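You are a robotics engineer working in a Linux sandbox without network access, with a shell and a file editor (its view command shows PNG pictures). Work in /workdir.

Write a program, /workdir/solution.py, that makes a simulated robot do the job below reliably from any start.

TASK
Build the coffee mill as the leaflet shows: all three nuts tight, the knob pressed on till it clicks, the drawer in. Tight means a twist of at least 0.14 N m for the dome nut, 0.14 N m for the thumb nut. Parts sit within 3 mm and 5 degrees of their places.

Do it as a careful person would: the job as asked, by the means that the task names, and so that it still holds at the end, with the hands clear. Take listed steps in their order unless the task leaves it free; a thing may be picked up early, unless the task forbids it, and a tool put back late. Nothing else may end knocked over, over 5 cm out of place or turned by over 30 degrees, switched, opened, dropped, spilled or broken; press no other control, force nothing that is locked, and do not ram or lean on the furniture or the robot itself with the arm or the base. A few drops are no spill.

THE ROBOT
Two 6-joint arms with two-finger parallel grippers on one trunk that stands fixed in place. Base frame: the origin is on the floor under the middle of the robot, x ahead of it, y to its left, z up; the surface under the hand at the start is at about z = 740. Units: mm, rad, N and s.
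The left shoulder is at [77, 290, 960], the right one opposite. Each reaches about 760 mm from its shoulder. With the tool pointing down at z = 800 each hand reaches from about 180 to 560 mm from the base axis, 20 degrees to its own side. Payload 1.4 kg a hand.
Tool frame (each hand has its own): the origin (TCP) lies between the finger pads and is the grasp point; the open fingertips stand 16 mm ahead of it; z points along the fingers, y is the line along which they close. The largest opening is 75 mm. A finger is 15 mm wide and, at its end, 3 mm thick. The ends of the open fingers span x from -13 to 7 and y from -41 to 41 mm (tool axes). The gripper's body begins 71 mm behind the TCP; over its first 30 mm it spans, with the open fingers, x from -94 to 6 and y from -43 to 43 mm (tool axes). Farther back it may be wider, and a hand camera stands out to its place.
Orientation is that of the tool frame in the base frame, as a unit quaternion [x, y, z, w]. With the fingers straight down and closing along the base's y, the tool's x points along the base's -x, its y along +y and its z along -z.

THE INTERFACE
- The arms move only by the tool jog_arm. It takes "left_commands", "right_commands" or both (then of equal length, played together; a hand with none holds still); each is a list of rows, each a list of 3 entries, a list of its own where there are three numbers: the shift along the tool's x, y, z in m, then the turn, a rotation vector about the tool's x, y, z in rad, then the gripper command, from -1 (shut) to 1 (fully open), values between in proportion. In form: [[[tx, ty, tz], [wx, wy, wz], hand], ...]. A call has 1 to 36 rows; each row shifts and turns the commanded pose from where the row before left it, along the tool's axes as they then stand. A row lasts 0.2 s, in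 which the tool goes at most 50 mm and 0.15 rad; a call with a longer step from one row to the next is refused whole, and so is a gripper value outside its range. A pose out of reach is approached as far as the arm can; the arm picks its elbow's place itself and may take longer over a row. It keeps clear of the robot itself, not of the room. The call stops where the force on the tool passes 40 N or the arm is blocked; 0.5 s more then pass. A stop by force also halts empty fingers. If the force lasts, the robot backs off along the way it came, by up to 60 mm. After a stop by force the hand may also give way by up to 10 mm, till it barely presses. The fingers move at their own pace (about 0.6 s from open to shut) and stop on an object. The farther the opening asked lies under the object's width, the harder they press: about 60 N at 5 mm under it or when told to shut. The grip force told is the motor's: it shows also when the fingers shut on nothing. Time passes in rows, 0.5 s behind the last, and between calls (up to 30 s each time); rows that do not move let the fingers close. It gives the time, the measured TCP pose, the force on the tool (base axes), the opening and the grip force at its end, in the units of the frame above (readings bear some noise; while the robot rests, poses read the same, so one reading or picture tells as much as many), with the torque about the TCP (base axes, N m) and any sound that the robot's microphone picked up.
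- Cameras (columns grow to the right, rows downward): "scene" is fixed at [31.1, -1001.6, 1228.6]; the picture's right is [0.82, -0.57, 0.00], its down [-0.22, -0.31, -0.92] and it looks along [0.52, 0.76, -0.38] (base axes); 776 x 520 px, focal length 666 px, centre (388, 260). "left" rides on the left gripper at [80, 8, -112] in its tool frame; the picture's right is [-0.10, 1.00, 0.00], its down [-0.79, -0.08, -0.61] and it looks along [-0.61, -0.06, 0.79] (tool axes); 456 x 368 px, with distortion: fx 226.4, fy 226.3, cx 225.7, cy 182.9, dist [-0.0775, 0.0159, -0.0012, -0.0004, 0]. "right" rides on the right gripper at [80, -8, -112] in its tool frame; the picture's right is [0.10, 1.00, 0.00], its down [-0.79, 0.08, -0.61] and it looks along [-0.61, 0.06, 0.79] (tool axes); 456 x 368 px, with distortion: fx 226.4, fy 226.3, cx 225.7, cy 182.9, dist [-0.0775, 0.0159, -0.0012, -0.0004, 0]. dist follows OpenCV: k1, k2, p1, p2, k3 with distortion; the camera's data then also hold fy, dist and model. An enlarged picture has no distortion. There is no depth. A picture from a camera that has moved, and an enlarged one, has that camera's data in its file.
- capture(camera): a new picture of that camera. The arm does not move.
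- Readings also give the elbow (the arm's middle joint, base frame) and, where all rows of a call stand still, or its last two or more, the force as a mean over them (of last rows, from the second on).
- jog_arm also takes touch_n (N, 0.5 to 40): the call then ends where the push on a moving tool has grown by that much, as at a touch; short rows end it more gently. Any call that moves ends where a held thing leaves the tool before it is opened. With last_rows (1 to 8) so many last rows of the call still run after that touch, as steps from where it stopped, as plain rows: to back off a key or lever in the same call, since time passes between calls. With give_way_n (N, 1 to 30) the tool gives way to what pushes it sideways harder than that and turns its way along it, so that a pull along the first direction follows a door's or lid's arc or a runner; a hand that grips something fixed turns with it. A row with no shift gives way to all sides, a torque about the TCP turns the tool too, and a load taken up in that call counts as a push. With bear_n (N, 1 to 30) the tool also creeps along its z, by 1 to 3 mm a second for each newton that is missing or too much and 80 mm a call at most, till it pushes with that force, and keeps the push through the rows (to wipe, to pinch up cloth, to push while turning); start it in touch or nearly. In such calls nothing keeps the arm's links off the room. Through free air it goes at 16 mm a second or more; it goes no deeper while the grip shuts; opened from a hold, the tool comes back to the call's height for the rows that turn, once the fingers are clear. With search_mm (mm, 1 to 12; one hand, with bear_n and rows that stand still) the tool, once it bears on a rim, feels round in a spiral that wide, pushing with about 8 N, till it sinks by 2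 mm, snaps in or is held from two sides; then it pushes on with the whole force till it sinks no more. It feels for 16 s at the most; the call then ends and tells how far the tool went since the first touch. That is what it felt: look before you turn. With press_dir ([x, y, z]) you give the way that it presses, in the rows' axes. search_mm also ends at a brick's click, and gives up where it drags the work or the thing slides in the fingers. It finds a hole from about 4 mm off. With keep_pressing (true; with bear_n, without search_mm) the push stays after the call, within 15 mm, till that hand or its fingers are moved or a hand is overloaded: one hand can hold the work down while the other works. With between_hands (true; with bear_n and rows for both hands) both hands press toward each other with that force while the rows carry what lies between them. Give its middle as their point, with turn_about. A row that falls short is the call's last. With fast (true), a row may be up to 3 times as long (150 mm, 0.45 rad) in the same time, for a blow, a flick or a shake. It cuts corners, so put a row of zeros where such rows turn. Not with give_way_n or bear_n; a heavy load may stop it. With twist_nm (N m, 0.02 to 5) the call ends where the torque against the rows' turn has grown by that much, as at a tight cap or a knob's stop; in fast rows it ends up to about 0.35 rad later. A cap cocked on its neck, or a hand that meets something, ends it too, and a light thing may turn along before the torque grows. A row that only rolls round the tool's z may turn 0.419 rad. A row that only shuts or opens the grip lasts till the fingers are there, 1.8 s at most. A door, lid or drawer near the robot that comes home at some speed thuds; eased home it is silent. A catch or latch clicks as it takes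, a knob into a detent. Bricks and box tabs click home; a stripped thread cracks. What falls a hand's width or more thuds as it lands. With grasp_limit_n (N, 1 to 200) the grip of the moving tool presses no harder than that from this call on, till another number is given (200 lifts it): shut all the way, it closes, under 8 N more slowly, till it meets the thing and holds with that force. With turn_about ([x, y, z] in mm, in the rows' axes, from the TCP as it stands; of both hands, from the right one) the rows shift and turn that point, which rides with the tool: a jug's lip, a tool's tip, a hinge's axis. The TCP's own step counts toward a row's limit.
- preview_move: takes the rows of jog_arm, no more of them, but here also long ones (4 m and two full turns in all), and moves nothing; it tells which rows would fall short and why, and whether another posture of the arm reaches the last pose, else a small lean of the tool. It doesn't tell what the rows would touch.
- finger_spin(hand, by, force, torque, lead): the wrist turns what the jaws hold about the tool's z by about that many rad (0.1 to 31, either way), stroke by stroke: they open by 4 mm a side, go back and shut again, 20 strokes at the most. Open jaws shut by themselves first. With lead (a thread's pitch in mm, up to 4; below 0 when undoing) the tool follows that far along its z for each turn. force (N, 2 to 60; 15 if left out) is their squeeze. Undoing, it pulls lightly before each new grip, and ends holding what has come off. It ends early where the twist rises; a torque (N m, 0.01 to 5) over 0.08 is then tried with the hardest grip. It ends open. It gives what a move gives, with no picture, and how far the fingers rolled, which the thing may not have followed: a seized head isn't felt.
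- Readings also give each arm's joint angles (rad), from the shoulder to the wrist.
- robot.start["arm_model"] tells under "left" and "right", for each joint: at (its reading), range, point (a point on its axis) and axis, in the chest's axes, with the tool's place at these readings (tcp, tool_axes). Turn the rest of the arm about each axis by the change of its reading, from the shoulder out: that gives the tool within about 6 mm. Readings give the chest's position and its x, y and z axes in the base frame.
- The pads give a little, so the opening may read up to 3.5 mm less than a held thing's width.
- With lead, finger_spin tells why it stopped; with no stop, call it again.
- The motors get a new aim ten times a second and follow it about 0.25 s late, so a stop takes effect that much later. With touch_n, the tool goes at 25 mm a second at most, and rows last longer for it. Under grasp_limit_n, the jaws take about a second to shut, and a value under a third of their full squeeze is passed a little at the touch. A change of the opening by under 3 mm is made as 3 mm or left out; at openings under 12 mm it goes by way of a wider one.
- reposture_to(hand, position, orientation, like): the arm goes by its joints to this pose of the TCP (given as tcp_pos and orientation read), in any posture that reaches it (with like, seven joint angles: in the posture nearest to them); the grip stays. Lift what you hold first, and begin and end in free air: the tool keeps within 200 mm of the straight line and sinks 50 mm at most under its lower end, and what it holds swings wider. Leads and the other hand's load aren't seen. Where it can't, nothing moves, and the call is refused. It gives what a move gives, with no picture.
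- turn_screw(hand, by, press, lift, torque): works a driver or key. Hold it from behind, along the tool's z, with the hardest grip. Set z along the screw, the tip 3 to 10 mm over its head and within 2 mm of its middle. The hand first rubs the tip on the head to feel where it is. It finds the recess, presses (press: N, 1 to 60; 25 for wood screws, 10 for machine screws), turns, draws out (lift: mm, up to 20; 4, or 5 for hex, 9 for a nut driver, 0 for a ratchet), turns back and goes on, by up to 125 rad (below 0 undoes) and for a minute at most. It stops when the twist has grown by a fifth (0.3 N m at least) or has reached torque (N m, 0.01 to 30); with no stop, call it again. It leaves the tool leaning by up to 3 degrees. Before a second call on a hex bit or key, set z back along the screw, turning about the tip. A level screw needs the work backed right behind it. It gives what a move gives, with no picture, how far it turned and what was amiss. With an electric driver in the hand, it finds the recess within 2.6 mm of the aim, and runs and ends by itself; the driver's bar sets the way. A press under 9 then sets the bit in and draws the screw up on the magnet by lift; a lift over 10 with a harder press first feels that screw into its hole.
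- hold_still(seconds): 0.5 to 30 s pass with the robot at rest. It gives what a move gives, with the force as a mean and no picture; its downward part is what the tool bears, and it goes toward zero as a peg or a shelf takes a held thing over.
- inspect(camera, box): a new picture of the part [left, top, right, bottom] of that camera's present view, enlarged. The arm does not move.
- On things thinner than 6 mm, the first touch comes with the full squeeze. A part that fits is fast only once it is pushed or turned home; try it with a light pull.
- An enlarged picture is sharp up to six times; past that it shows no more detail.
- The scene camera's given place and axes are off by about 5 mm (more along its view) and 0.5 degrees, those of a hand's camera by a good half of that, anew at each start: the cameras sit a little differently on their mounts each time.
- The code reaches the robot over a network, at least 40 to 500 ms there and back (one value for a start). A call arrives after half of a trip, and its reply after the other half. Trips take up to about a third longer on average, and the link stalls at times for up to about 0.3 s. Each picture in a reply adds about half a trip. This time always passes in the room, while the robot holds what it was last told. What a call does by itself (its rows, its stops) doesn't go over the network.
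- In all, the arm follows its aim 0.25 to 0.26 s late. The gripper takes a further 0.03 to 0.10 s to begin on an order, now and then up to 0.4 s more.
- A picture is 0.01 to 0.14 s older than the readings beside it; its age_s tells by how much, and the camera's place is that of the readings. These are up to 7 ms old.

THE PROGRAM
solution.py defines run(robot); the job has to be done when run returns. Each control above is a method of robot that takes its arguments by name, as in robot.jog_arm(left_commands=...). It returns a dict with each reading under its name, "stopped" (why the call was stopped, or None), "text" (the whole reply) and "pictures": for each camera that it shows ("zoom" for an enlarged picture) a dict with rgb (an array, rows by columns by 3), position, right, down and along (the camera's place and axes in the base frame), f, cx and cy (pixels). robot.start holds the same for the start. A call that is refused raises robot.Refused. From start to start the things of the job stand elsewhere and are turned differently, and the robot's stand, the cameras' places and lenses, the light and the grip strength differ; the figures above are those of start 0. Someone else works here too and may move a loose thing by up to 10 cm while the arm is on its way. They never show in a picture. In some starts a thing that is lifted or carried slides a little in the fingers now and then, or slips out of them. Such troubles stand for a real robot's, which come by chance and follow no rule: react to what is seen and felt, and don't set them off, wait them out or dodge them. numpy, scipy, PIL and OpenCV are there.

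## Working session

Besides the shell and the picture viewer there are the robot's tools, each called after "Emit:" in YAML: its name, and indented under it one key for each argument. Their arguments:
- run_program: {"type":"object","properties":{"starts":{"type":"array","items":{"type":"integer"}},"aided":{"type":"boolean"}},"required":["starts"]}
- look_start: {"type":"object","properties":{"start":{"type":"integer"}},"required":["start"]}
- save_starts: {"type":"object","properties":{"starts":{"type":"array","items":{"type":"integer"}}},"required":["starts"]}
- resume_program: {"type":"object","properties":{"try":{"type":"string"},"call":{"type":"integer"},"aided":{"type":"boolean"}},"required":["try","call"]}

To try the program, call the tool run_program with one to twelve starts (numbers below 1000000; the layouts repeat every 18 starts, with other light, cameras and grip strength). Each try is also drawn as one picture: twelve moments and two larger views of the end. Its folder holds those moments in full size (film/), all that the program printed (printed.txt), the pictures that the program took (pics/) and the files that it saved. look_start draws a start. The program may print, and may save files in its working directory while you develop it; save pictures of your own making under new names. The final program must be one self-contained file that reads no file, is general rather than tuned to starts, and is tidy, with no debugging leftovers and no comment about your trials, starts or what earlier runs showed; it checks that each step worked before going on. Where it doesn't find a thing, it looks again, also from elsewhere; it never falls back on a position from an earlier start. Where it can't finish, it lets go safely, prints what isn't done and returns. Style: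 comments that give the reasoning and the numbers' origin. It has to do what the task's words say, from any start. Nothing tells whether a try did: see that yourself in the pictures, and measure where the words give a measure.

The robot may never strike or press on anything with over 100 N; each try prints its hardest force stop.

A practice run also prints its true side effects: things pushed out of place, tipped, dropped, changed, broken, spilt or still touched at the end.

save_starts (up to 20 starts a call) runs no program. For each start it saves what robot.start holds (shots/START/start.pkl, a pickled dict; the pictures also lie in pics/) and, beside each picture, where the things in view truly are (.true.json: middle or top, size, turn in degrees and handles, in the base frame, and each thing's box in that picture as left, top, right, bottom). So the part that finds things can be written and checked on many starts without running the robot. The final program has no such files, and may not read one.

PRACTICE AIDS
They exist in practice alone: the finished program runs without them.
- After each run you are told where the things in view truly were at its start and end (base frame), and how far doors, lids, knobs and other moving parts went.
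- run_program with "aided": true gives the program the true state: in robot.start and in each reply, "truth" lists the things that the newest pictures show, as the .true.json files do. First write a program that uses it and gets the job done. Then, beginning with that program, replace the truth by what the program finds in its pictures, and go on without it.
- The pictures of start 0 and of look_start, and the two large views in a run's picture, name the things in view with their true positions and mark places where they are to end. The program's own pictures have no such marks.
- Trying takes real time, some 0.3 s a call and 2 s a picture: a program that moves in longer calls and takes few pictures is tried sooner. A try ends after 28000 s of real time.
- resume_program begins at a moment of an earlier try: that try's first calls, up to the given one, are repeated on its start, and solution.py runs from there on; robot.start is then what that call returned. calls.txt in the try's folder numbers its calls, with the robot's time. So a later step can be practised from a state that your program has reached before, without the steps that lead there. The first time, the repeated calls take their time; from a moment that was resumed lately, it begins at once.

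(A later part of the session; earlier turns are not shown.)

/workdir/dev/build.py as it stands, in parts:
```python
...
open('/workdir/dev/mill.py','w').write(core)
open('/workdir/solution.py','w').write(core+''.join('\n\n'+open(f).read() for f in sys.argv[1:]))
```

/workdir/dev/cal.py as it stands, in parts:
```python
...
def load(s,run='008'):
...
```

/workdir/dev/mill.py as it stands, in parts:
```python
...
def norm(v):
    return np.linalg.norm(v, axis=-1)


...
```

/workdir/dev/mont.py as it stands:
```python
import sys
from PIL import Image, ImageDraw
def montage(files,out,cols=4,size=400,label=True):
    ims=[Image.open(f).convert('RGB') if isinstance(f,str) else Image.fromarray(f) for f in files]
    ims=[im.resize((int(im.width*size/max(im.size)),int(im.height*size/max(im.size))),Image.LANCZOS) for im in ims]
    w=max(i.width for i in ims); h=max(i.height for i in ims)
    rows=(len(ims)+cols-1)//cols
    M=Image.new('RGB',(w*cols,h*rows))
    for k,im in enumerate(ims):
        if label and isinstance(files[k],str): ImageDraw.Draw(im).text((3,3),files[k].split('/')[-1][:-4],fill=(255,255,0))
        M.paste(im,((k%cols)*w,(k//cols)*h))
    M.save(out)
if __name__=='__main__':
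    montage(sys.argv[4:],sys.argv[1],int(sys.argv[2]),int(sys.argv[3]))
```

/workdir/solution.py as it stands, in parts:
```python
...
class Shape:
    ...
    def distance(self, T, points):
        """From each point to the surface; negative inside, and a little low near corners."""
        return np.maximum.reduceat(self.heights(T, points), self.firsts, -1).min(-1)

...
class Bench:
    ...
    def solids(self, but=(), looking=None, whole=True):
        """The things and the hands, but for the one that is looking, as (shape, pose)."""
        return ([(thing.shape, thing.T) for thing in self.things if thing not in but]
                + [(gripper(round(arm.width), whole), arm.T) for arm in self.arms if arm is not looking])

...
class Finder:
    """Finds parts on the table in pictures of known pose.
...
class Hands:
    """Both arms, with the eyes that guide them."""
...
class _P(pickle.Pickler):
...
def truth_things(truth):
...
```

View /workdir/runs/044_start39/film.png

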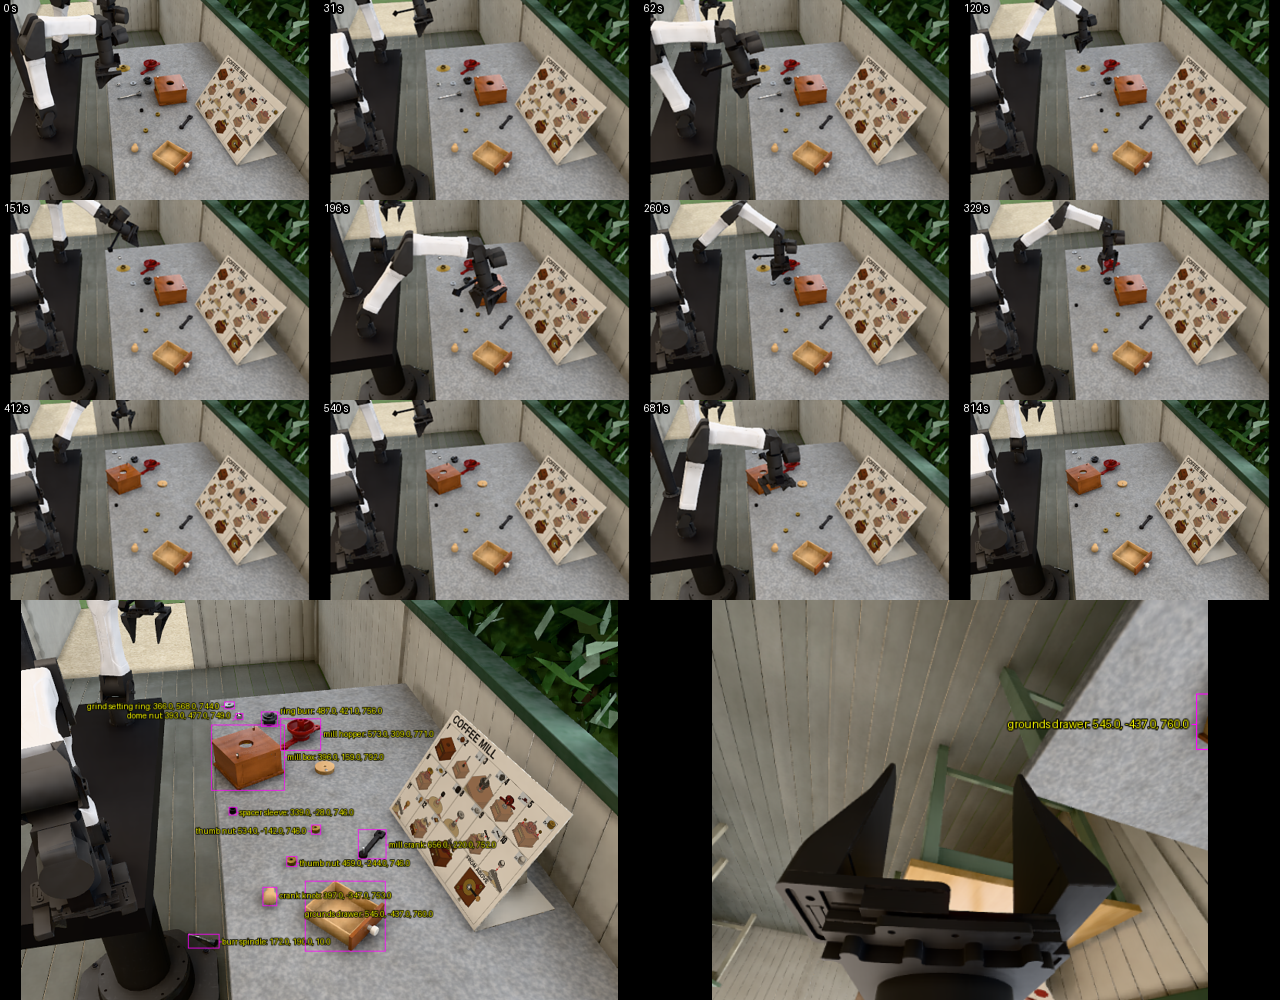

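```bash
cd /workdir && ls -l --time-style=full-iso runs/044_start*/out.txt solution.py | cut -c25-; for s in 37 51; do echo "#### $s"; grep -v -e 'located \[True, True\]' runs/044_start$s/out.txt | sed 's/np.float64//; s/array//g; s/  */ /g' | sed -n '/checkpoint box/,$p' | head -42 | cut -c1-190; done
```

```text
   5783 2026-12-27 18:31:29.304505308 +0000 runs/044_start36/out.txt
  10319 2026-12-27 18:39:00.024485067 +0000 runs/044_start37/out.txt
   4517 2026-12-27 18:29:09.708511577 +0000 runs/044_start39/out.txt
   6022 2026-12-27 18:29:37.244510341 +0000 runs/044_start44/out.txt
  13439 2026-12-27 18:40:24.580481270 +0000 runs/044_start50/out.txt
   9892 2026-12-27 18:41:09.052479272 +0000 runs/044_start51/out.txt
 140373 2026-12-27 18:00:09.323975400 +0000 solution.py
#### 37
== checkpoint box: call 142 t=274.9 cpu=55
[142 275s] plan spindle 4 2 direct ((0.81), 'left', 3, ([447.71, 512.98, 755.48, -59.97, 95. ]), '->', ([371.18, 134.07, 790.5 , 133.94, 0. ])) cpu 55
[145 279s] refit spindle 0.35 [ 3.57 0.39 0. -0. -0. -2.07] at [446.32 512.87 755.48 -59.26 95. ] snap 11
[157 295s] shut left [-0.36 -1.33 -0.38 0.01 0.06 -0.1 ] F [-0.4 -1.2 -0.3] w 9.0 
[159 298s] lifted left [ 1.32 0.59 2.11 0.16 -0.51 0.03] F [-0.4 -0.4 -2. ] w 9.0 
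[161 305s] located [True]
[162 305s] refit box 0.62 [-1.17 -0.67 0. 0. 0. 0.02] at [ 370.01 133.4 740. -166.04 0. ] snap 12
[163 305s] located [True]
[164 305s] refit spindle 0.54 [ 3.36 2.97 1.16 2.14 -2.18 0. ] at [373.35 138.13 840.37 134.27 3.15] snap 13
[174 322s] before left [ 5.21 2.15 22.47 2.83 -3.58 -0.78] F [-3.6 0. 14.4] w 9.0 
[179 327s] stuck left [ 6.48 3.84 29.22 -0.47 -1.32 0.88] F [-1. -1.2 7.2] w 9.0 
[192 344s] stuck left [ 5.5 2.78 28.78 -0.67 -1.28 0.84] F [-1.4 0.1 8. ] w 9.0 
[200 356s] stuck left [ 5.09 1.74 29.08 -0.5 -1.5 0.56] F [-0.1 -0.9 7.1] w 9.0 
[200 356s] !! TROUBLE the spindle does not go in @ set_spindle>enter | 
[213 380s] down left [-3. 1.28 -1.8 -1.71 -0.91 1.25] F [-5.5 -1.8 21.9] w 9.0 
[217 384s] refit spindle 0.58 [-2.38 -0.46 0. -0. -0. -1.47] at [ 391.8 415.7 755.48 -118.6 95. ] snap 14
[260 464s] stock
[260 464s] plan spindle 5 2 direct ((0.94), 'left', 3, ([ 391.15, 416.26, 755.48, -121.09, 95. ]), '->', ([370.17, 134.05, 790.5 , 133.93, 0. ])) cpu 95
[263 500s] refit spindle 0.56 [ 4.46 -1.94 0. -0. 0. 0.05] at [ 390.69 417.14 755.48 -118.26 95. ] snap 15
[272 513s] shut left [ 0.01 -0.35 0.15 0.33 -0.32 0.08] F [-1.1 0. 0.9] w 9.0 
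[274 516s] lifted left [ 2.18 3.37 3.22 0.5 -0.46 0.05] F [ 0.7 1.5 -0.7] w 9.0 
[276 523s] located [True]
[277 523s] refit box 0.62 [-0.03 -0.55 0. 0. 0. 0.03] at [ 370.14 133.5 740. -166.04 0. ] snap 16
[278 523s] located [True]
[279 523s] refit spindle 0.66 [ 0.2 -0.62 1.46 0. -0.39 0.01] at [367.74 129.96 843.09 133.34 0.06] snap 17
[286 533s] before left [-0.09 1.82 2.4 -0.85 -0.2 0.35] F [ 1. 0.8 -2.2] w 9.0 
[294 541s] inside left [ 0.44 1.26 0.53 -0.47 0.01 0.39] F [-1.9 0.9 -0.9] w 9.0 
[297 545s] pressed left [ 0.39 -0.59 1.23 -0.04 -0.36 -0.03] F [ 0.4 -1. 5.5] w 9.0 
[298 545s] located [True]
[299 545s] refit spindle 0.62 [-2.48 -2.35 2.72 -0.57 0.81 -0.03] at [368.92 131.18 795.92 133.84 0.56] snap 18
[299 545s] seat [-0.82 2.49 5.42 -0.12 0.56]
[299 545s] !! TROUBLE the spindle does not reach its seat @ set_spindle>set_home | 
[305 560s] down left [ 1.31 -2.04 1.39 -0.68 -0.38 -0.03] F [-1.1 0.3 4.3] w 9.0 
[310 565s] refit spindle 0.47 [ 3.09 4.23 0. -0. -0. 2.55] at [ 398.98 383.68 755.48 -120.19 95. ] snap 19
[353 644s] stock
[353 644s] plan spindle 5 2 direct ((0.93), 'left', 3, ([ 396.74, 385.79, 755.48, -121.15, 95. ]), '->', ([370.07, 134.05, 790.5 , 133.92, 0. ])) cpu 138
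[356 681s] refit spindle 0.57 [ 1.61 -2.67 0. -0. -0. -1.41] at [ 396.69 385.94 755.48 -119.78 95. ] snap 20
[363 691s] shut left [ 0.04 -0.1 -0.09 0.11 -0.13 -0.07] F [-0.5 0.2 0.1] w 9.0 
[365 694s] lifted left [ 1.02 1.74 1.17 0.16 -0.19 0.05] F [ 0. -0.2 -2.5] w 9.0 
[367 701s] located [True]
[368 701s] refit box 0.58 [ 0.06 -0.7 0. 0. 0. -0.01] at [ 370.14 133.35 740. -166.1 0. ] snap 21
[369 701s] located [True]
#### 51
== checkpoint box: call 260 t=588.4 cpu=117
[260 588s] !! TROUBLE the spindle was not found @ set_spindle>part | 
[304 673s] stock
[304 673s] plan spindle 1 2 relay ((3.4), 'left', 0, ([409.15, 304.08, 755.48, -35.54, 95. ]), '->', ([ 538.02, 536.5 , 755.48, -120. , 95. ])) cpu 151
[307 711s] refit spindle 0.6 [-0.14 0.62 0. 0. -0. 0.6 ] at [409.01 304.7 755.48 -34.94 95. ] snap 15
[314 724s] shut left [ 0.39 -0.33 -0.45 0.17 0.11 0.04] F [ 0.1 -0.6 -0.5] w 9.3 
[316 727s] lifted left [ 1.19 -0.4 1.3 -0.06 -0.42 -0.06] F [ 0.2 0.3 -1.9] w 9.3 
[324 742s] down left [ 2.95 -2.3 1.74 -0.47 -0.45 -0.11] F [ 1.1 -0.4 -1.1] w 9.3 
[328 747s] refit spindle 0.58 [ 0.01 -0.26 0. -0. 0. -0.1 ] at [ 540.12 533.29 755.48 -120.14 95. ] snap 16
[328 747s] plan spindle 5 2 direct ((0.93), 'left', 3, ([ 540.12, 533.29, 755.48, -120.14, 95. ]), '->', ([400.71, 110.98, 790.5 , 134.75, 0. ])) cpu 152
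[331 752s] refit spindle 0.32 [ 1.36 0.14 0. -0. 0. 0. ] at [ 534.95 536.69 755.48 -120.14 95. ] snap 17
[337 763s] shut left [ 0.65 -0.09 0.54 0.32 0.14 0.03] F [-0.2 0.3 0.2] w 9.0 
[339 766s] lifted left [-0.31 -0. -3.66 -0.57 0.33 0.05] F [-0.4 -1.1 -1.6] w 9.0 
[341 772s] located [True]
[342 772s] refit box 0.82 [-0.14 -0.13 0. 0. 0. 0.06] at [ 400.57 110.85 740. -165.18 0. ] snap 18
[343 772s] located [True]
[344 772s] refit spindle 0.36 [-0.07 0.6 0.59 0.15 0.34 -0.02] at [398.31 115.05 840.04 134.89 1.63] snap 19
[354 792s] before left [ 3.12 2.39 24.36 2.87 -3.36 -1.08] F [-2.9 -0.6 12.4] w 9.0 
[359 798s] stuck left [ 4.33 2.47 31.45 -0.43 -0.75 0.66] F [-0.3 0.4 5.8] w 9.0 
[367 811s] stuck left [ 1.1 1.17 30.99 -2.32 -0.03 0.77] F [-0.8 0.6 6.5] w 9.0 
[380 829s] stuck left [ 3.44 1.21 30.66 -1.21 -1.07 0.7 ] F [-1.9 -0.1 6.6] w 9.0 
[380 829s] !! TROUBLE the spindle does not go in @ set_spindle>enter | 
[393 856s] down left [-2.02 0.59 -3.17 0.11 0.06 0.31] F [-1.2 -3. 10.5] w 9.0 
[397 861s] refit spindle 0.31 [ 1.14 0.28 0.1 0.38 -0.74 0.72] at [581.6 571.74 755.58 -62.45 95.83] snap 20
[399 866s] !! TROUBLE the left arm was stopped on its way (out of reach) @ start_afresh>take_stock>survey>travel | left hand out of reach, approached as far as the arm can: row 11 (row 11: j
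[443 950s] stock
[443 950s] plan spindle 3 2 direct ((0.81), 'left', 3, ([568.58, 575.93, 755.48, -63.01, 95. ]), '->', ([400.83, 110.89, 790.5 , 134.76, 0. ])) cpu 181
[446 978s] refit spindle 0.38 [-0.2 0.06 0. 0. 0. 0.05] at [561.84 572.73 755.48 -62.96 95. ] snap 21
[452 989s] shut left [-0.58 -0.21 -0.66 0.25 0.42 0.17] F [-0.6 -0.6 0.6] w 9.0 
[454 992s] lifted left [-3. -1.63 -2.6 -0.29 0.48 0.02] F [-0.8 -0.7 -1. ] w 9.0 
[456 1000s] located [True]
[457 1000s] refit box 0.87 [-0.1 -0.13 0. 0. 0. 0.08] at [ 400.73 110.76 740. -165.16 0. ] snap 22
[458 1000s] located [True]
[459 1000s] refit spindle 0.52 [ 0.61 -0.73 -2.28 -0.25 -0.4 0. ] at [396.29 115.26 837.94 135.01 0.72] snap 23
[462 1007s] before left [ 0.13 -0.37 2.61 0.31 -0.22 -0.3 ] F [-0.8 0.8 -1.5] w 9.0 
[472 1020s] stuck left [ 0.88 -1.07 4.3 0.4 -0.17 -0.27] F [-0.9 0.2 -0.4] w 9.0 
[480 1032s] stuck left [ 0.45 -0.54 4.38 -0.03 -0.3 -0.25] F [-1.9 -0.9 -0.1] w 9.0 
[488 1045s] stuck left [ 1.43 -0.16 4.34 0.38 0.06 -0.1 ] F [-1. -0.3 0.5] w 9.0 
[488 1045s] !! TROUBLE the spindle does not go in @ set_spindle>enter | 
[493 1059s] down left [ 0.51 0.75 0.68 -0.27 -0.04 0.09] F [ 0.9 0.2 -0.9] w 9.0 
[497 1064s] refit spindle 0.68 [-1.17 -2.02 0. -0. -0. -0.48] at [573.42 575.82 755.48 -60.2 95. ] snap 24
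[540 1147s] stock
```

```bash
cd /workdir && df -h . | tail -1; du -sh runs; ls runs/044_start37 runs/044_start37/pics | head -40; ls runs/044_start37/pics | wc -l; cat runs/044_start37/pics/$(ls runs/044_start37/pics | grep json | sed -n 8p); cat src/40_eyes.py; cat dev/off.py
```

```text
/dev/vda        252G  5.0G   77G   7% /
2.7G	runs
runs/044_start37:
calls.txt
ck_0142_box.pkl
film
film.png
log.pkl
out.txt
pics
printed.txt
snaps
solution.py

runs/044_start37/pics:
000_left.json
000_left.png
000_right.json
000_right.png
000_scene.json
000_scene.png
006_right.json
006_right.png
007_zoom.json
007_zoom.png
008_right.json
008_right.png
011_right.json
011_right.png
013_right.json
013_right.png
016_right.json
016_right.png
018_right.json
018_right.png
021_right.json
021_right.png
023_right.json
023_right.png
026_right.json
026_right.png
030_left.json
376
{"position": [360.8, -136.6, 1036.4], "right": [-0.3479, 0.9374, 0.0193], "down": [0.6435, 0.2238, 0.732], "along": [0.6818, 0.2671, -0.6811], "f": 226.4, "cx": 225.7, "cy": 182.9, "fy": 226.3, "dist": [-0.0775, 0.0159, -0.0012, -0.0004, 0], "model": "radial", "age_s": 0.027}

# ---------------------------------------------------------------------------------------------
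# Looking
# ---------------------------------------------------------------------------------------------

class Eyes:
    """Takes pictures and puts them into the table's frame."""

    def __init__(self, robot):
        self.robot = robot
        self.map = TableMap()
        self.scene = View(robot.start["pictures"]["scene"])
        self.area = self.map.coarse[12:92:2, 16:-16:2].reshape(-1, 3)      # within the arms' reach
        self.mounted = set()        # the arms whose camera's place has been measured

    def enlarged(self, camera, wide, points, margin=0.0, most=6.0):
        """An enlarged picture round the points, from a camera that hasn't moved since wide."""
        pixels = wide.project(np.reshape(points, (-1, 3)))
        middle = (pixels.min(0) + pixels.max(0)) / 2
        size = np.ptp(pixels, axis=0) + 2 * margin * wide.scale_at(np.mean(points, 0))
        half = wide.size * np.clip((size / wide.size).max(), 1 / most, 1) / 2
        middle = np.clip(middle, half, wide.size - half)
        box = [int(round(v)) for v in (*(middle - half), *(middle + half))]
        view = View(self.robot.inspect(camera=camera, box=box)["pictures"]["zoom"])
        view.T = wide.T @ inv(wide.given) @ view.given
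        if wide.blind.any():
            grid = np.stack(np.meshgrid(*(np.arange(0, n + 3, 4) for n in view.size)), -1)
            covered = sample(wide.blind.astype(np.float32),
                             wide.project(view.eye + 100 * view.rays(grid)))
            view.blind = cv2.warpAffine(covered, np.array([[4.0, 0, 0], [0, 4.0, 0]]),
                                        tuple(map(int, view.size))) > 0.5
        return view

    def hidden_by(self, body):
        """The share of the table that the body hides from the scene camera."""
        return body.hides(np.eye(4), self.area, self.scene.eye).mean()

    def scene_tiles(self, bodies):
        """Enlarged pictures of all of the table that the scene camera sees past the bodies."""
        self.scene.blind[:] = False
        for body in bodies:
            self.scene.cover(body, np.eye(4))
        area = self.area[self.scene.shows(self.scene.project(self.area), 0)]
        pixels = self.scene.project(area)
        cell = np.floor(3 * (pixels - pixels.min(0)) / (np.ptp(pixels, axis=0) + 1)) @ [1, 3]
        return [self.enlarged("scene", self.scene, area[cell == k], 25, 3.5)
                for k in range(9) if np.sum(cell == k) > 20]

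    def capture(self, arm):
        view = View(self.robot.capture(camera=arm.side)["pictures"][arm.side])
        self.place(view, arm, arm.T)
        return view

    @staticmethod
    def place(view, arm, tool):
        view.T, view.blind[:] = tool @ arm.mount, False
        view.cover(gripper(round(arm.width)), tool)

    def look(self, arm):
        """A picture from the hand, which also refreshes the knowledge of the hand's true pose."""
        view = self.capture(arm)
        covariance = self.map.locate(view, 6)
        if covariance is None:
            covariance = self.map.locate(view, 25)
        view.located = covariance is not None
        if view.located:
            if arm.held is None:    # a load bends the arm, and that must not be learnt
                self.teach(arm, view, arm.q, arm.slack, covariance)
            arm.bias = arm.bias + change_between(arm.T, view.T @ inv(arm.mount))
        return view

    @staticmethod
    def teach(arm, view, q, slack, covariance):
        tool = view.T @ inv(arm.mount)
        carry = np.hstack([np.eye(6)[:, :3], lever(np.eye(3), view.eye, tool[:3, 3])])
        arm.drift.learn(q, slack, change_between(arm.chain.forward(q), tool),
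                        carry @ covariance @ carry.T)

    def find_mount(self, arm):
        """Measure where the camera sits on the hand, by where it sees the open fingers."""
        wide = self.capture(arm)
        wide.T, wide.blind[:] = arm.mount, False
        view = self.enlarged(arm.side, wide, [[0, 45, 10], [0, -45, 10]], 10)
        T, borne = fit(fingertips(arm.width), np.eye(4), [view], 3 * np.eye(6)[:, :3], 9)
        if borne > 0.75:
            arm.mount = inv(T) @ arm.mount
            self.mounted.add(arm)

    def calibrate(self, tiles, shots):
        """Find the true poses of the scene camera and of the shots (arm, view, angles, slack).

        Every two pictures must agree on the table's grain. That leaves the shift, turn and scale
        of the whole open, and these follow from the arms' readings."""
        for arm, view, q, slack in shots:
            self.place(view, arm, nudged(arm.chain.forward(q), arm.drift.error(q, slack)))
        views = [self.scene] + [view for _, view, _, _ in shots]
        mounts = [np.eye(4)] + [arm.mount for arm, *_ in shots]
        guesses = [view.T @ inv(mount) for view, mount in zip(views, mounts)]
        doubts = [np.diag(np.square([6.0] * 3 + [0.009] * 3))]     # of the scene camera, as told
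        for arm, group in groupby(shots, lambda shot: shot[0]):
            _, _, qs, slacks = zip(*group)
            doubts.append(arm.drift.covariance(
                np.array(qs), [arm.drift.features(*state)[1] for state in zip(qs, slacks)]))
        prior = np.linalg.inv(block_diag(*doubts))
        errors = np.zeros((len(views), 6))

        def camera(k, change=0):
            return nudged(guesses[k], errors[k] + change) @ mounts[k]

        for search in (60, 8):
            grains = [self.map.blend(tiles)] + [self.map.grain_of(view)[0] for view in views[1:]]
            pairs = []
            for i, j in combinations(range(len(views)), 2):
                in_j, in_i = self.map.match(grains[j], grains[i], search)
                if len(in_i) >= 8:
                    pairs.append((i, j, views[i].project(in_i), views[j].project(in_j)))
            for tolerance in np.geomspace(search, search / 14, 5):
                H, pull = prior.copy(), prior @ errors.ravel()
                for i, j, in_i, in_j in pairs:
                    miss, J = slopes(lambda d: views[j].project(
                        views[i].on_level(in_i, T=camera(i, d[:6])), camera(j, d[6:])) - in_j,
                        np.tile(POSE_STEPS, 2))
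                    index = np.r_[6 * i:6 * i + 6, 6 * j:6 * j + 6]
                    square, side = normal_equations(miss, J, tolerance)
                    H[np.ix_(index, index)] += square
                    pull[index] += side
                errors -= np.linalg.solve(H, pull).reshape(-1, 6)
            for k, view in enumerate(views):
                view.T = camera(k)
            for tile in tiles:
                tile.T = self.scene.T @ inv(self.scene.given) @ tile.given
        self.map.survey(tiles + views[1:])
        for arm, view, q, slack in shots:
            covariance = self.map.locate(view, 4)
            if covariance is not None:
                self.teach(arm, view, q, slack, covariance)
import sys; sys.path.insert(0,'/workdir')
from solution import *
import json
def pic(f):
    d=json.load(open(f[:-4]+'.json')); d['rgb']=cv2.imread(f)[...,::-1]; return d
import glob
def replay(run, job, calls=None):
    """(call, arm, view) of the hand pictures of a run, located"""
    log=pickle.load(open(run+'/log.pkl','rb')); files=[f for f in sorted(glob.glob(run+'/pics/*.png'),key=lambda f:int(os.path.basename(f).split('_')[0])) if not os.path.basename(f).startswith('000')]
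    shots=[e for e in log if e[1] in('capture','inspect')]; files=files[-len(shots):]
    arms={a.side:a for a in job.arms}; wide={}; out=[]; k=0
    for n,name,kw,r in log:
        if name in('jog_arm','hold_still'):
            for a in job.arms: a.read(r); a.bias=np.zeros(6)
            continue
        f=files[k]; k+=1
        if kw['camera']=='scene' or (calls and not calls[0]<=n<=calls[1]): continue
        a=arms[kw['camera']]; v=View(pic(f))
        if name=='capture':
            job.eyes.place(v,a,a.T); v.located=job.eyes.map.locate(v,10) is not None; wide[a.side]=v
        else:
            if a.side not in wide: continue
            w=wide[a.side]; v.T=w.T@inv(w.given)@v.given; v.located=w.located
            v.blind=cv2.dilate(gripper(round(a.width)).draw(np.zeros(v.blind.shape,np.uint8),w.T@inv(a.mount),v),np.ones((5,5),np.uint8))>0
        out.append((n,a.side,v))
    return out
def survey(n): return loads_state(f'/workdir/v/survey{n}.pkl')
```

```bash
cd /workdir && for s in 50; do echo "#### $s"; grep -v -e 'located \[True, True\]' runs/044_start$s/out.txt | sed 's/np.float64//; s/array//g; s/  */ /g' | sed -n '/checkpoint ring burr/,$p' | head -60 | cut -c1-150; done; grep -c 'located \[True, True' runs/044_*/out.txt;  grep -c 'located \[True\]' runs/044_*/out.txt
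```

```text
#### 50
== checkpoint ring burr: call 356 t=575.2 cpu=106
[356 575s] plan hopper 1 25 direct ((2.08), 'left', 11, ([761.27, 335.71, 740. , -33.39, 0. ]), '->', ([ 396.28, 157.96, 828. , -111.63, 0. ])) cpu 10
[360 586s] refit hopper 0.54 [ 5.66 -0.04 0. 0. 0. 1.62] at [762.36 335.67 740. -34.55 0. ] snap 36
[371 600s] shut left [ 0.14 -0.8 -0.83 0.07 0.02 -0.12] F [-2.4 -0.7 -0.5] w 18.7 
[373 603s] lifted left [ 1.67 0.02 -3.71 -0.02 -0.38 -0. ] F [-0.4 0.4 -2.7] w 18.2 
[377 613s] located [False, True]
[379 613s] refit box 0.76 [ 0.18 -0.16 0. 0. 0. -0.13] at [ 396.47 157.8 740. -156.76 0. ] snap 37
[381 613s] located [False, True]
[383 613s] refit hopper 0.38 [-0.82 1.19 0.21 -0.04 0.6 0.23] at [ 397.43 162.36 933.67 -110.94 0.74] snap 39
[383 613s] refit spindle 0.69 [ 0. 0. 0. -0.08 -0.08 -0. ] at [396.69 156.33 791.59 8.05 0.38] snap 41
[393 626s] before left [ 0.62 0.14 3.06 -0.16 -0.52 -0.18] F [-1.5 -0.6 -2.4] w 18.2 
[406 639s] inside left [-0.24 -0.06 -0.97 -0.09 0.88 -0.01] F [ 0.6 0.1 -3.4] w 18.2 
[413 646s] before left [-0.12 -0.22 2.66 -0.1 0.02 -0.04] F [ 0.2 -0.6 -2.4] w 18.2 
[419 653s] stuck left [ 1.5 -1.17 4.54 -0.3 -0.1 -0.16] F [-0.9 0.6 -1.1] w 18.2 
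[427 663s] stuck left [ 0.52 -1.12 4.91 -0.64 -0.09 -0.1 ] F [ 0.8 -0.6 -1.9] w 18.2 
[440 679s] stuck left [-0.29 -1.34 4.7 -0.73 0.01 -0.22] F [ 0.1 1.5 -1.5] w 18.2 
[440 679s] !! TROUBLE the hopper does not go in @ set_hopper>enter | 
[446 696s] down left [ 0.59 -0.56 0.34 0.03 -0.34 -0.16] F [-0.4 -0.5 -2.6] w 18.2 
[450 700s] refit hopper 0.42 [ 4.78 4.44 0. 0. 0. -0.48] at [540.67 448.85 740. 2.65 0. ] snap 43
[494 775s] stock
[494 775s] plan hopper 26 25 direct ((1.11), 'left', 13, ([540.53, 448.6 , 740. , 7.05, 0. ]), '->', ([ 395.74, 158.15, 828. , -111.52, 0. ])) cpu 138
[497 804s] refit hopper 0.78 [0.1 0.06 0. 0. 0. 0.13] at [540.63 448.66 740. 7.19 0. ] snap 44
[507 816s] shut left [ 0.09 0.16 -1.22 -0.24 -0.12 0.13] F [ 0.9 0.2 -0.4] w 18.7 
[509 819s] lifted left [-1.46 -0.29 -7.61 -0.18 0.72 0.04] F [ 1.9 0.7 -2.6] w 18.2 
[516 832s] refit box 0.71 [ 0.6 -0.15 0. 0. 0. 0. ] at [ 396.34 158.01 740. -156.52 0. ] snap 45
[520 832s] refit hopper 0.5 [-1.39 0.48 0.38 -0.46 0.62 -0.16] at [ 390.68 161.63 933.96 -111. 1.63] snap 47
[520 832s] refit spindle 0.68 [0. 0. 0. 0.08 0.01 0. ] at [396.57 156.54 791.59 8.29 0.31] snap 49
[526 840s] before left [ 0.09 0.18 2.29 -0.23 0.57 0.01] F [ 1.6 -0.8 -2.1] w 18.2 
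[535 850s] inside left [ 0.44 0.94 -0.81 -0.05 -0.08 0.09] F [-0.9 0.6 -2.8] w 18.2 
[538 853s] before left [ 0.11 -0.1 2.11 0. 0.21 0.03] F [ 0.3 -0.1 -1.8] w 18.2 
[549 864s] stuck left [ 1.16 -0.71 4.56 0.07 0.36 0.01] F [-0.4 0.9 1.2] w 18.2 
[557 874s] stuck left [ 0.68 -0.01 4.31 -0.14 -0.16 -0.09] F [ 1.6 -1.4 1.8] w 18.2 
[565 885s] stuck left [ 1. 0.07 4.4 -0.18 -0.19 -0.24] F [-0.3 -0.1 0. ] w 18.2 
[565 885s] !! TROUBLE the hopper does not go in @ set_hopper>enter | 
[576 907s] down left [ 3.07 0.97 3.12 0.16 -0.54 -0.03] F [ 1.8 1.3 -2.4] w 18.2 
[580 911s] refit hopper 0.71 [ 0.5 1.1 0. 0. 0. -0.35] at [544.04 452. 740. -36.22 0. ] snap 51
[622 982s] stock
[622 982s] plan hopper 24 25 direct ((1.0), 'left', 13, ([543.95, 452.1 , 740. , -36.23, 0. ]), '->', ([ 395.76, 158.11, 828. , -111.5 , 0. ])) cpu 16
[625 1006s] refit hopper 0.79 [ 0.12 -0. 0. 0. 0. 0.13] at [544.07 452.1 740. -36.1 0. ] snap 52
[636 1021s] shut left [ 0.43 0.09 -0.92 -0.27 -0.17 -0.03] F [1.9 0.7 0.3] w 18.7 
[638 1024s] lifted left [-2.13 -0.21 -5.46 -0.14 0.57 0.08] F [ 0.7 0.2 -2.9] w 18.7 
[644 1033s] refit box 0.69 [ 0.58 -0.11 0. 0. 0. -0.01] at [ 396.34 158.01 740. -156.51 0. ] snap 53
[648 1033s] refit hopper 0.56 [-0.64 0.15 0.21 -0.16 0.2 -0.47] at [ 392.13 161.38 935.38 -111.73 1.01] snap 55
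[648 1033s] refit spindle 0.68 [ 0. 0. 0. -0.01 0.17 -0. ] at [396.57 156.54 791.59 8.29 0.34] snap 57
[655 1043s] before left [-0.37 0.3 2.81 -0.25 0.18 0.22] F [ 0.3 -0.2 -1.7] w 18.5 
[666 1054s] inside left [ 0.24 0.65 -2.46 0.04 0.21 0.12] F [-0.1 -0.6 -2.6] w 18.5 
[671 1059s] before left [ 0.15 -0.23 2.78 0. 0.27 0. ] F [ 0.2 0.2 -2. ] w 18.5 
[675 1063s] inside left [ 0.42 -0.07 -1.24 0.16 0.43 -0.01] F [-0.6 -0.3 -1.9] w 18.5 
[679 1067s] pressed left [-0.02 0.23 0.72 -0.03 -0.06 0.03] F [-0.6 0. 3.8] w 18.5 
[683 1067s] refit hopper 0.59 [-0.08 -0.08 -0.27 -0.09 0.13 -0.47] at [ 396.43 157.88 828.64 -111.94 0.16] snap 59
[683 1067s] seat [ 0.08 0.13 0.64 -0.43 0.16]
[691 1074s] refit hopper 0.67 [-0.1 -0.06 -0.19 0.03 0.22 -0.28] at [ 396.45 157.78 828.61 -112.2 0.18] snap 61
[691 1074s] left [ 0.17 0.19 0.61 -0.68 0.18] [-0.01 0.26 88.61 44.32 0.18]
== checkpoint hopper: call 692 t=1076.4 cpu=167
== end 1090.3
runs/044_start36/out.txt:0
runs/044_start37/out.txt:0
runs/044_start39/out.txt:0
runs/044_start44/out.txt:0
runs/044_start50/out.txt:14
runs/044_start51/out.txt:0
runs/044_start36/out.txt:0
runs/044_start37/out.txt:11
runs/044_start39/out.txt:0
runs/044_start44/out.txt:0
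runs/044_start50/out.txt:0
runs/044_start51/out.txt:7
```

Emit:
save_starts:
  starts: [36,37,39,44,50,51]

```text
shots/36: start.pkl, pics/000_scene.true.json, pics/000_right.true.json, pics/000_left.true.json
shots/37: start.pkl, pics/000_scene.true.json, pics/000_right.true.json, pics/000_left.true.json
shots/39: start.pkl, pics/000_scene.true.json, pics/000_right.true.json, pics/000_left.true.json
shots/44: start.pkl, pics/000_scene.true.json, pics/000_right.true.json, pics/000_left.true.json
shots/50: start.pkl, pics/000_scene.true.json, pics/000_right.true.json, pics/000_left.true.json
shots/51: start.pkl, pics/000_scene.true.json, pics/000_right.true.json, pics/000_left.true.json
```

```bash
cd /workdir && for s in 44 51; do echo "#### $s"; grep -v -e 'located \[True' runs/044_start$s/out.txt | sed 's/np.float64//; s/array//g; s/  */ /g' | grep -i -e spindle -e '!!' -e '==' -e hauled -e site -e stock | head -24 | cut -c1-190; done; tail -12 runs/044_start51/out.txt | cut -c1-200; python - <<'EOF'
import pickle, numpy as np
# when did things move that weren't in the hand?
for s in (37,44,51):
    L=pickle.load(open(f'runs/044_start{s}/log.pkl','rb')); last={}
    for n,name,k,r in L:
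        for t in r.get('truth') or []:
            if 'centre' not in t or t['name']=='thumb nut': continue
            c=np.array(t['centre']); p=last.get(t['name'])
            if p is not None and np.linalg.norm(c-p[1])>3 and t['name'] in {37:('hopper lid',),44:('mill hopper',),51:('hopper lid',)}[s]: print(s,t['name'],p[0],n,p[1],c,r.get('left_tcp_pos'),r.get('right_tcp_pos'))
            last[t['name']]=(n,c)
EOF
```

```text
#### 44
[45 74s] stock
[45 74s] site [ 366.22 130.32 740. -164. 0. ] ['lid', 'ring burr', 'thumb nut', 'thumb nut', 'sleeve']
[151 288s] hauled right [ 5.14 -2.62 1.05 -0.8 -0.86 0.79] F [ 1.3 -1.9 -4.4] w 52.1 None
== checkpoint box: call 159 t=298.5 cpu=56
[159 298s] plan spindle 6 2 relay ((5.28), 'left', 99, ([720.82, 172.36, 755.48, -48.45, 95. ]), '->', ([598.02, 513.5 , 755.48, -60. , 95. ])) cpu 58
[163 313s] refit spindle 0.34 [-0.84 -2.56 0. 0. -0. -1.75] at [719.98 156.72 755.48 -50.2 95. ] snap 13
[190 352s] refit spindle 0.08 [-0.01 0.87 0. 0. 0. 0.52] at [562.23 566.26 755.48 -10.64 95. ] snap 14
[190 352s] !! TROUBLE the spindle is not where it should be @ set_spindle>bring>fetch>put_down>find_again | 
[235 433s] stock
[235 433s] plan spindle 3 2 direct ((1.14), 'left', 3, ([656.24, 446.34, 755.04, -75.4 , 91.37]), '->', ([372.65, 127.42, 790.5 , 137.16, 0. ])) cpu 93
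[238 468s] refit spindle 0.22 [ 6.74 1.09 0.24 0.43 -1.92 -0.38] at [683.4 444.26 755.28 -79.69 93.34] snap 15
[238 468s] !! TROUBLE the spindle is not where it should be @ set_spindle>bring>fetch>pick>take>find_again | 
[284 551s] stock
[284 551s] plan spindle 3 2 direct ((1.16), 'left', 3, ([656.24, 446.41, 755.05, -75.26, 91.45]), '->', ([372.63, 127.43, 790.5 , 137.16, 0. ])) cpu 125
[287 584s] refit spindle 0.23 [ 0.43 3.76 0. -0. 0. 2.16] at [656.67 459.97 755.05 -73.1 91.45] snap 16
[287 584s] !! TROUBLE the spindle is not where it should be @ set_spindle>bring>fetch>pick>take>find_again | 
[333 667s] stock
[333 667s] plan spindle 3 2 direct ((1.14), 'left', 3, ([656.29, 446.31, 755.05, -75.41, 91.42]), '->', ([372.7 , 127.39, 790.5 , 137.17, 0. ])) cpu 157
[336 701s] refit spindle 0.24 [ 0.75 2.15 0. -0. -0. 1.53] at [653.77 458.27 755.05 -73.89 91.42] snap 17
[336 701s] !! TROUBLE the spindle is not where it should be @ set_spindle>bring>fetch>pick>take>find_again | 
[382 784s] stock spindle MISSING
[382 784s] !! TROUBLE the spindle was not found @ set_spindle>part | 
!! GAVE UP spindle
== end 819.8
#### 51
[47 84s] stock
[47 84s] site [ 401.1 110.82 740. -164. 0. ] ['thumb nut', 'thumb nut', 'spindle', 'sleeve', 'setting ring']
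[65 150s] plan spindle 8 0 relay ((1.28), 'left', 7, ([405.69, 299.68, 755.48, -5.79, 95. ]), '->', ([331.98, 476.5 , 755.48, 120. , 95. ])) cpu 48
[68 157s] refit spindle 0.23 [ 3.36 0.13 0. 0. 0. -1.59] at [405.77 299.81 755.48 -7.38 95. ] snap 3
[68 157s] !! TROUBLE the spindle is not where it should be @ set_box>move_aside>pick>take>find_again | 
[112 246s] stock
[112 246s] site [ 401.1 110.82 740. -164. 0. ] ['thumb nut', 'thumb nut', 'spindle', 'setting ring']
[112 246s] plan spindle 9 0 relay ((1.34), 'left', 7, ([402.51, 300.53, 755.48, -7.99, 95. ]), '->', ([331.98, 476.5 , 755.48, 120. , 95. ])) cpu 80
[115 282s] refit spindle 0.18 [ 0.22 -0.3 0. -0. 0. 0.29] at [405.94 299.7 755.48 -10.48 95. ] snap 4
[115 282s] !! TROUBLE the spindle is not where it should be @ set_box>move_aside>pick>take>find_again | 
[159 371s] stock spindle MISSING
[159 371s] site [ 401.1 110.82 740. -164. 0. ] ['thumb nut', 'thumb nut', 'setting ring']
[238 550s] hauled left [ 4.3 2.57 0.82 0.79 -0.8 -0.22] F [ 1.1 0.5 -3.2] w 52.2 None
[253 579s] hauled left [-3.22 -1.21 1.01 -0.03 0.75 -0.89] F [-0.9 0.6 -3.1] w 52.2 None
== checkpoint box: call 260 t=588.4 cpu=117
[260 588s] !! TROUBLE the spindle was not found @ set_spindle>part | 
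[304 673s] stock
[304 673s] plan spindle 1 2 relay ((3.4), 'left', 0, ([409.15, 304.08, 755.48, -35.54, 95. ]), '->', ([ 538.02, 536.5 , 755.48, -120. , 95. ])) cpu 151
[307 711s] refit spindle 0.6 [-0.14 0.62 0. 0. -0. 0.6 ] at [409.01 304.7 755.48 -34.94 95. ] snap 15
[328 747s] refit spindle 0.58 [ 0.01 -0.26 0. -0. 0. -0.1 ] at [ 540.12 533.29 755.48 -120.14 95. ] snap 16
[328 747s] plan spindle 5 2 direct ((0.93), 'left', 3, ([ 540.12, 533.29, 755.48, -120.14, 95. ]), '->', ([400.71, 110.98, 790.5 , 134.75, 0. ])) cpu 152
[331 752s] refit spindle 0.32 [ 1.36 0.14 0. -0. 0. 0. ] at [ 534.95 536.69 755.48 -120.14 95. ] snap 17
[344 772s] refit spindle 0.36 [-0.07 0.6 0.59 0.15 0.34 -0.02] at [398.31 115.05 840.04 134.89 1.63] snap 19
[380 829s] !! TROUBLE the spindle does not go in @ set_spindle>enter | 
[553 1193s] located [True]
[554 1193s] refit spindle 0.66 [ 0.2  -0.07  0.45  0.21  0.02 -0.02] at [397.91 115.33 840.12 135.     0.83] snap 27
[564 1212s] before left [ 2.59  1.85 20.13  2.64 -2.67 -1.06] F [-3.   2.1  9.8] w 9.0 
[569 1219s] stuck left [ 2.19  1.46 26.45 -0.88  0.18  0.7 ] F [-2.3  0.2  7.8] w 9.0 
[574 1228s] inside left [ 0.6   0.81  0.07 -0.52  0.92  0.6 ] F [-0.4  0.7  2.8] w 9.0 
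[577 1232s] pressed left [ 0.73 -1.21 -0.6  -0.28  0.17  0.09] F [-0.3  0.5 10.9] w 9.0 
[578 1232s] located [True]
[579 1232s] refit spindle 0.64 [-2.13 -1.62  2.78 -0.19  0.65  0.01] at [399.89 109.21 794.83 135.     0.47] snap 28
[579 1232s] seat [-0.67  1.57  4.33  0.18  0.47]
[579 1232s] !! TROUBLE the spindle does not reach its seat @ set_spindle>set_home | 
!! GAVE UP spindle
== end 1246.9
37 hopper lid 67 68 [396. 307. 748.] [397. 236. 748.] [341.1, 83.7, 796.9] [130.0, -553.4, 1008.1]
37 hopper lid 133 134 [397. 236. 748.] [384. 269. 748.] [349.4, 85.4, 835.8] [130.0, -552.9, 1008.6]
44 mill hopper 181 182 [630. 299. 771.] [578. 338. 771.] [540.1, 416.3, 808.3] [130.7, -553.4, 1009.6]
51 hopper lid 381 382 [534. 390. 748.] [536. 393. 748.] [481.1, 516.8, 760.7] [132.8, -552.5, 1010.3]
```

```bash
cd /workdir && cat > dev/replay.py <<'EOF'
"""replay.py RUNDIR: runs that try's own solution.py on its recorded replies; dumps the seeing cases to cases/."""
import sys, os, glob, json, pickle, importlib.util, numpy as np, cv2
run = os.path.abspath(sys.argv[1]); start = run.split('start')[-1]; tag = os.path.basename(run)
log = pickle.load(open(run + '/log.pkl', 'rb'))
files = [f for f in sorted(glob.glob(run + '/pics/*.png'), key=lambda f: int(os.path.basename(f).split('_')[0])) if not os.path.basename(f).startswith('000')]
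class End(BaseException): pass
class Robot:
    class Refused(Exception): pass
    def __init__(s): s.start = pickle.load(open(f'/workdir/shots/{start}/start.pkl', 'rb')); s.i = 0; s.k = 0
    def __getattr__(s, name):
        def call(**kw):
            if s.i >= len(log): raise End
            n, nm, k, r = log[s.i]; s.i += 1
            if nm != name: print('diverged at', n, nm, name); raise End
            r = dict(r)
            if name in ('capture', 'inspect'):
                f = files[s.k]; s.k += 1
                d = json.load(open(f[:-4] + '.json')); d['rgb'] = np.ascontiguousarray(cv2.imread(f)[..., ::-1])
                r['pictures'] = {'zoom' if name == 'inspect' else kw['camera']: d}
            return r
        return call
os.makedirs(f'/tmp/replay/{tag}', exist_ok=True); os.chdir(f'/tmp/replay/{tag}')
spec = importlib.util.spec_from_file_location('solution', run + '/solution.py'); S = importlib.util.module_from_spec(spec); sys.modules['solution'] = S; spec.loader.exec_module(S)
os.makedirs('/workdir/cases', exist_ok=True)
def truth_of(job, thing):
    for e in reversed(log[:job.robot.n]):
        o = [x for x in S.truth_things(e[3].get('truth') or []) if x.name == thing.name]
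        if o: return min(o, key=lambda x: S.norm(x.middle - thing.middle)).T
def dump(kind, job, *what): S._P(open(f'/workdir/cases/{tag}_{job.robot.n:04d}_{kind}.pkl', 'wb')).dump(what)
_fa = S.Hands.find_again
def find_again(self, thing, views):
    bl = [s for s in self.bench.solids([thing], whole=False) if s[0].distance(s[1], thing.middle) < 200]
    dump('again_' + thing.name.replace(' ', '_'), self, thing.name, thing.T, views, bl, truth_of(self, thing)); return _fa(self, thing, views)
S.Hands.find_again = find_again
_w = S.Hands.watch
def watch(self, arm, point, but):
    got = _w(self, arm, point, but)
    if got is None and not glob.glob(f'/workdir/cases/{tag}_*_watch.pkl'): dump('watch', self, self, point, but)
    return got
S.Hands.watch = watch
_F = S.Finder.__init__
def init(self, table, views):
    if len(glob.glob(f'/workdir/cases/{tag}_*_finder.pkl')) < 1: S._P(open(f'/workdir/cases/{tag}_0000_finder.pkl', 'wb')).dump((table, views, log[0][3].get('truth')))
    _F(self, table, views)
S.Finder.__init__ = init
try: S.run(Robot())
except End: pass
EOF
export OMP_NUM_THREADS=1 OPENBLAS_NUM_THREADS=1
(for s in 36 37 39; do python dev/replay.py runs/044_start$s; done > /tmp/r1.txt 2>&1 &) ; (for s in 51 44 50; do python dev/replay.py runs/044_start$s; done > /tmp/r2.txt 2>&1 &) ; python dev/mont.py v/a.png 3 560 runs/044_start44/snaps/01[3-6]* runs/044_start51/snaps/00[34]*; sleep 60; cat /tmp/r1.txt /tmp/r2.txt; ls cases
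```

```text
044_start36_0000_finder.pkl
044_start36_0051_again_spindle.pkl
044_start36_0069_again_spindle.pkl
044_start51_0000_finder.pkl
044_start51_0050_again_sleeve.pkl
044_start51_0065_again_sleeve.pkl
044_start51_0068_again_spindle.pkl
```

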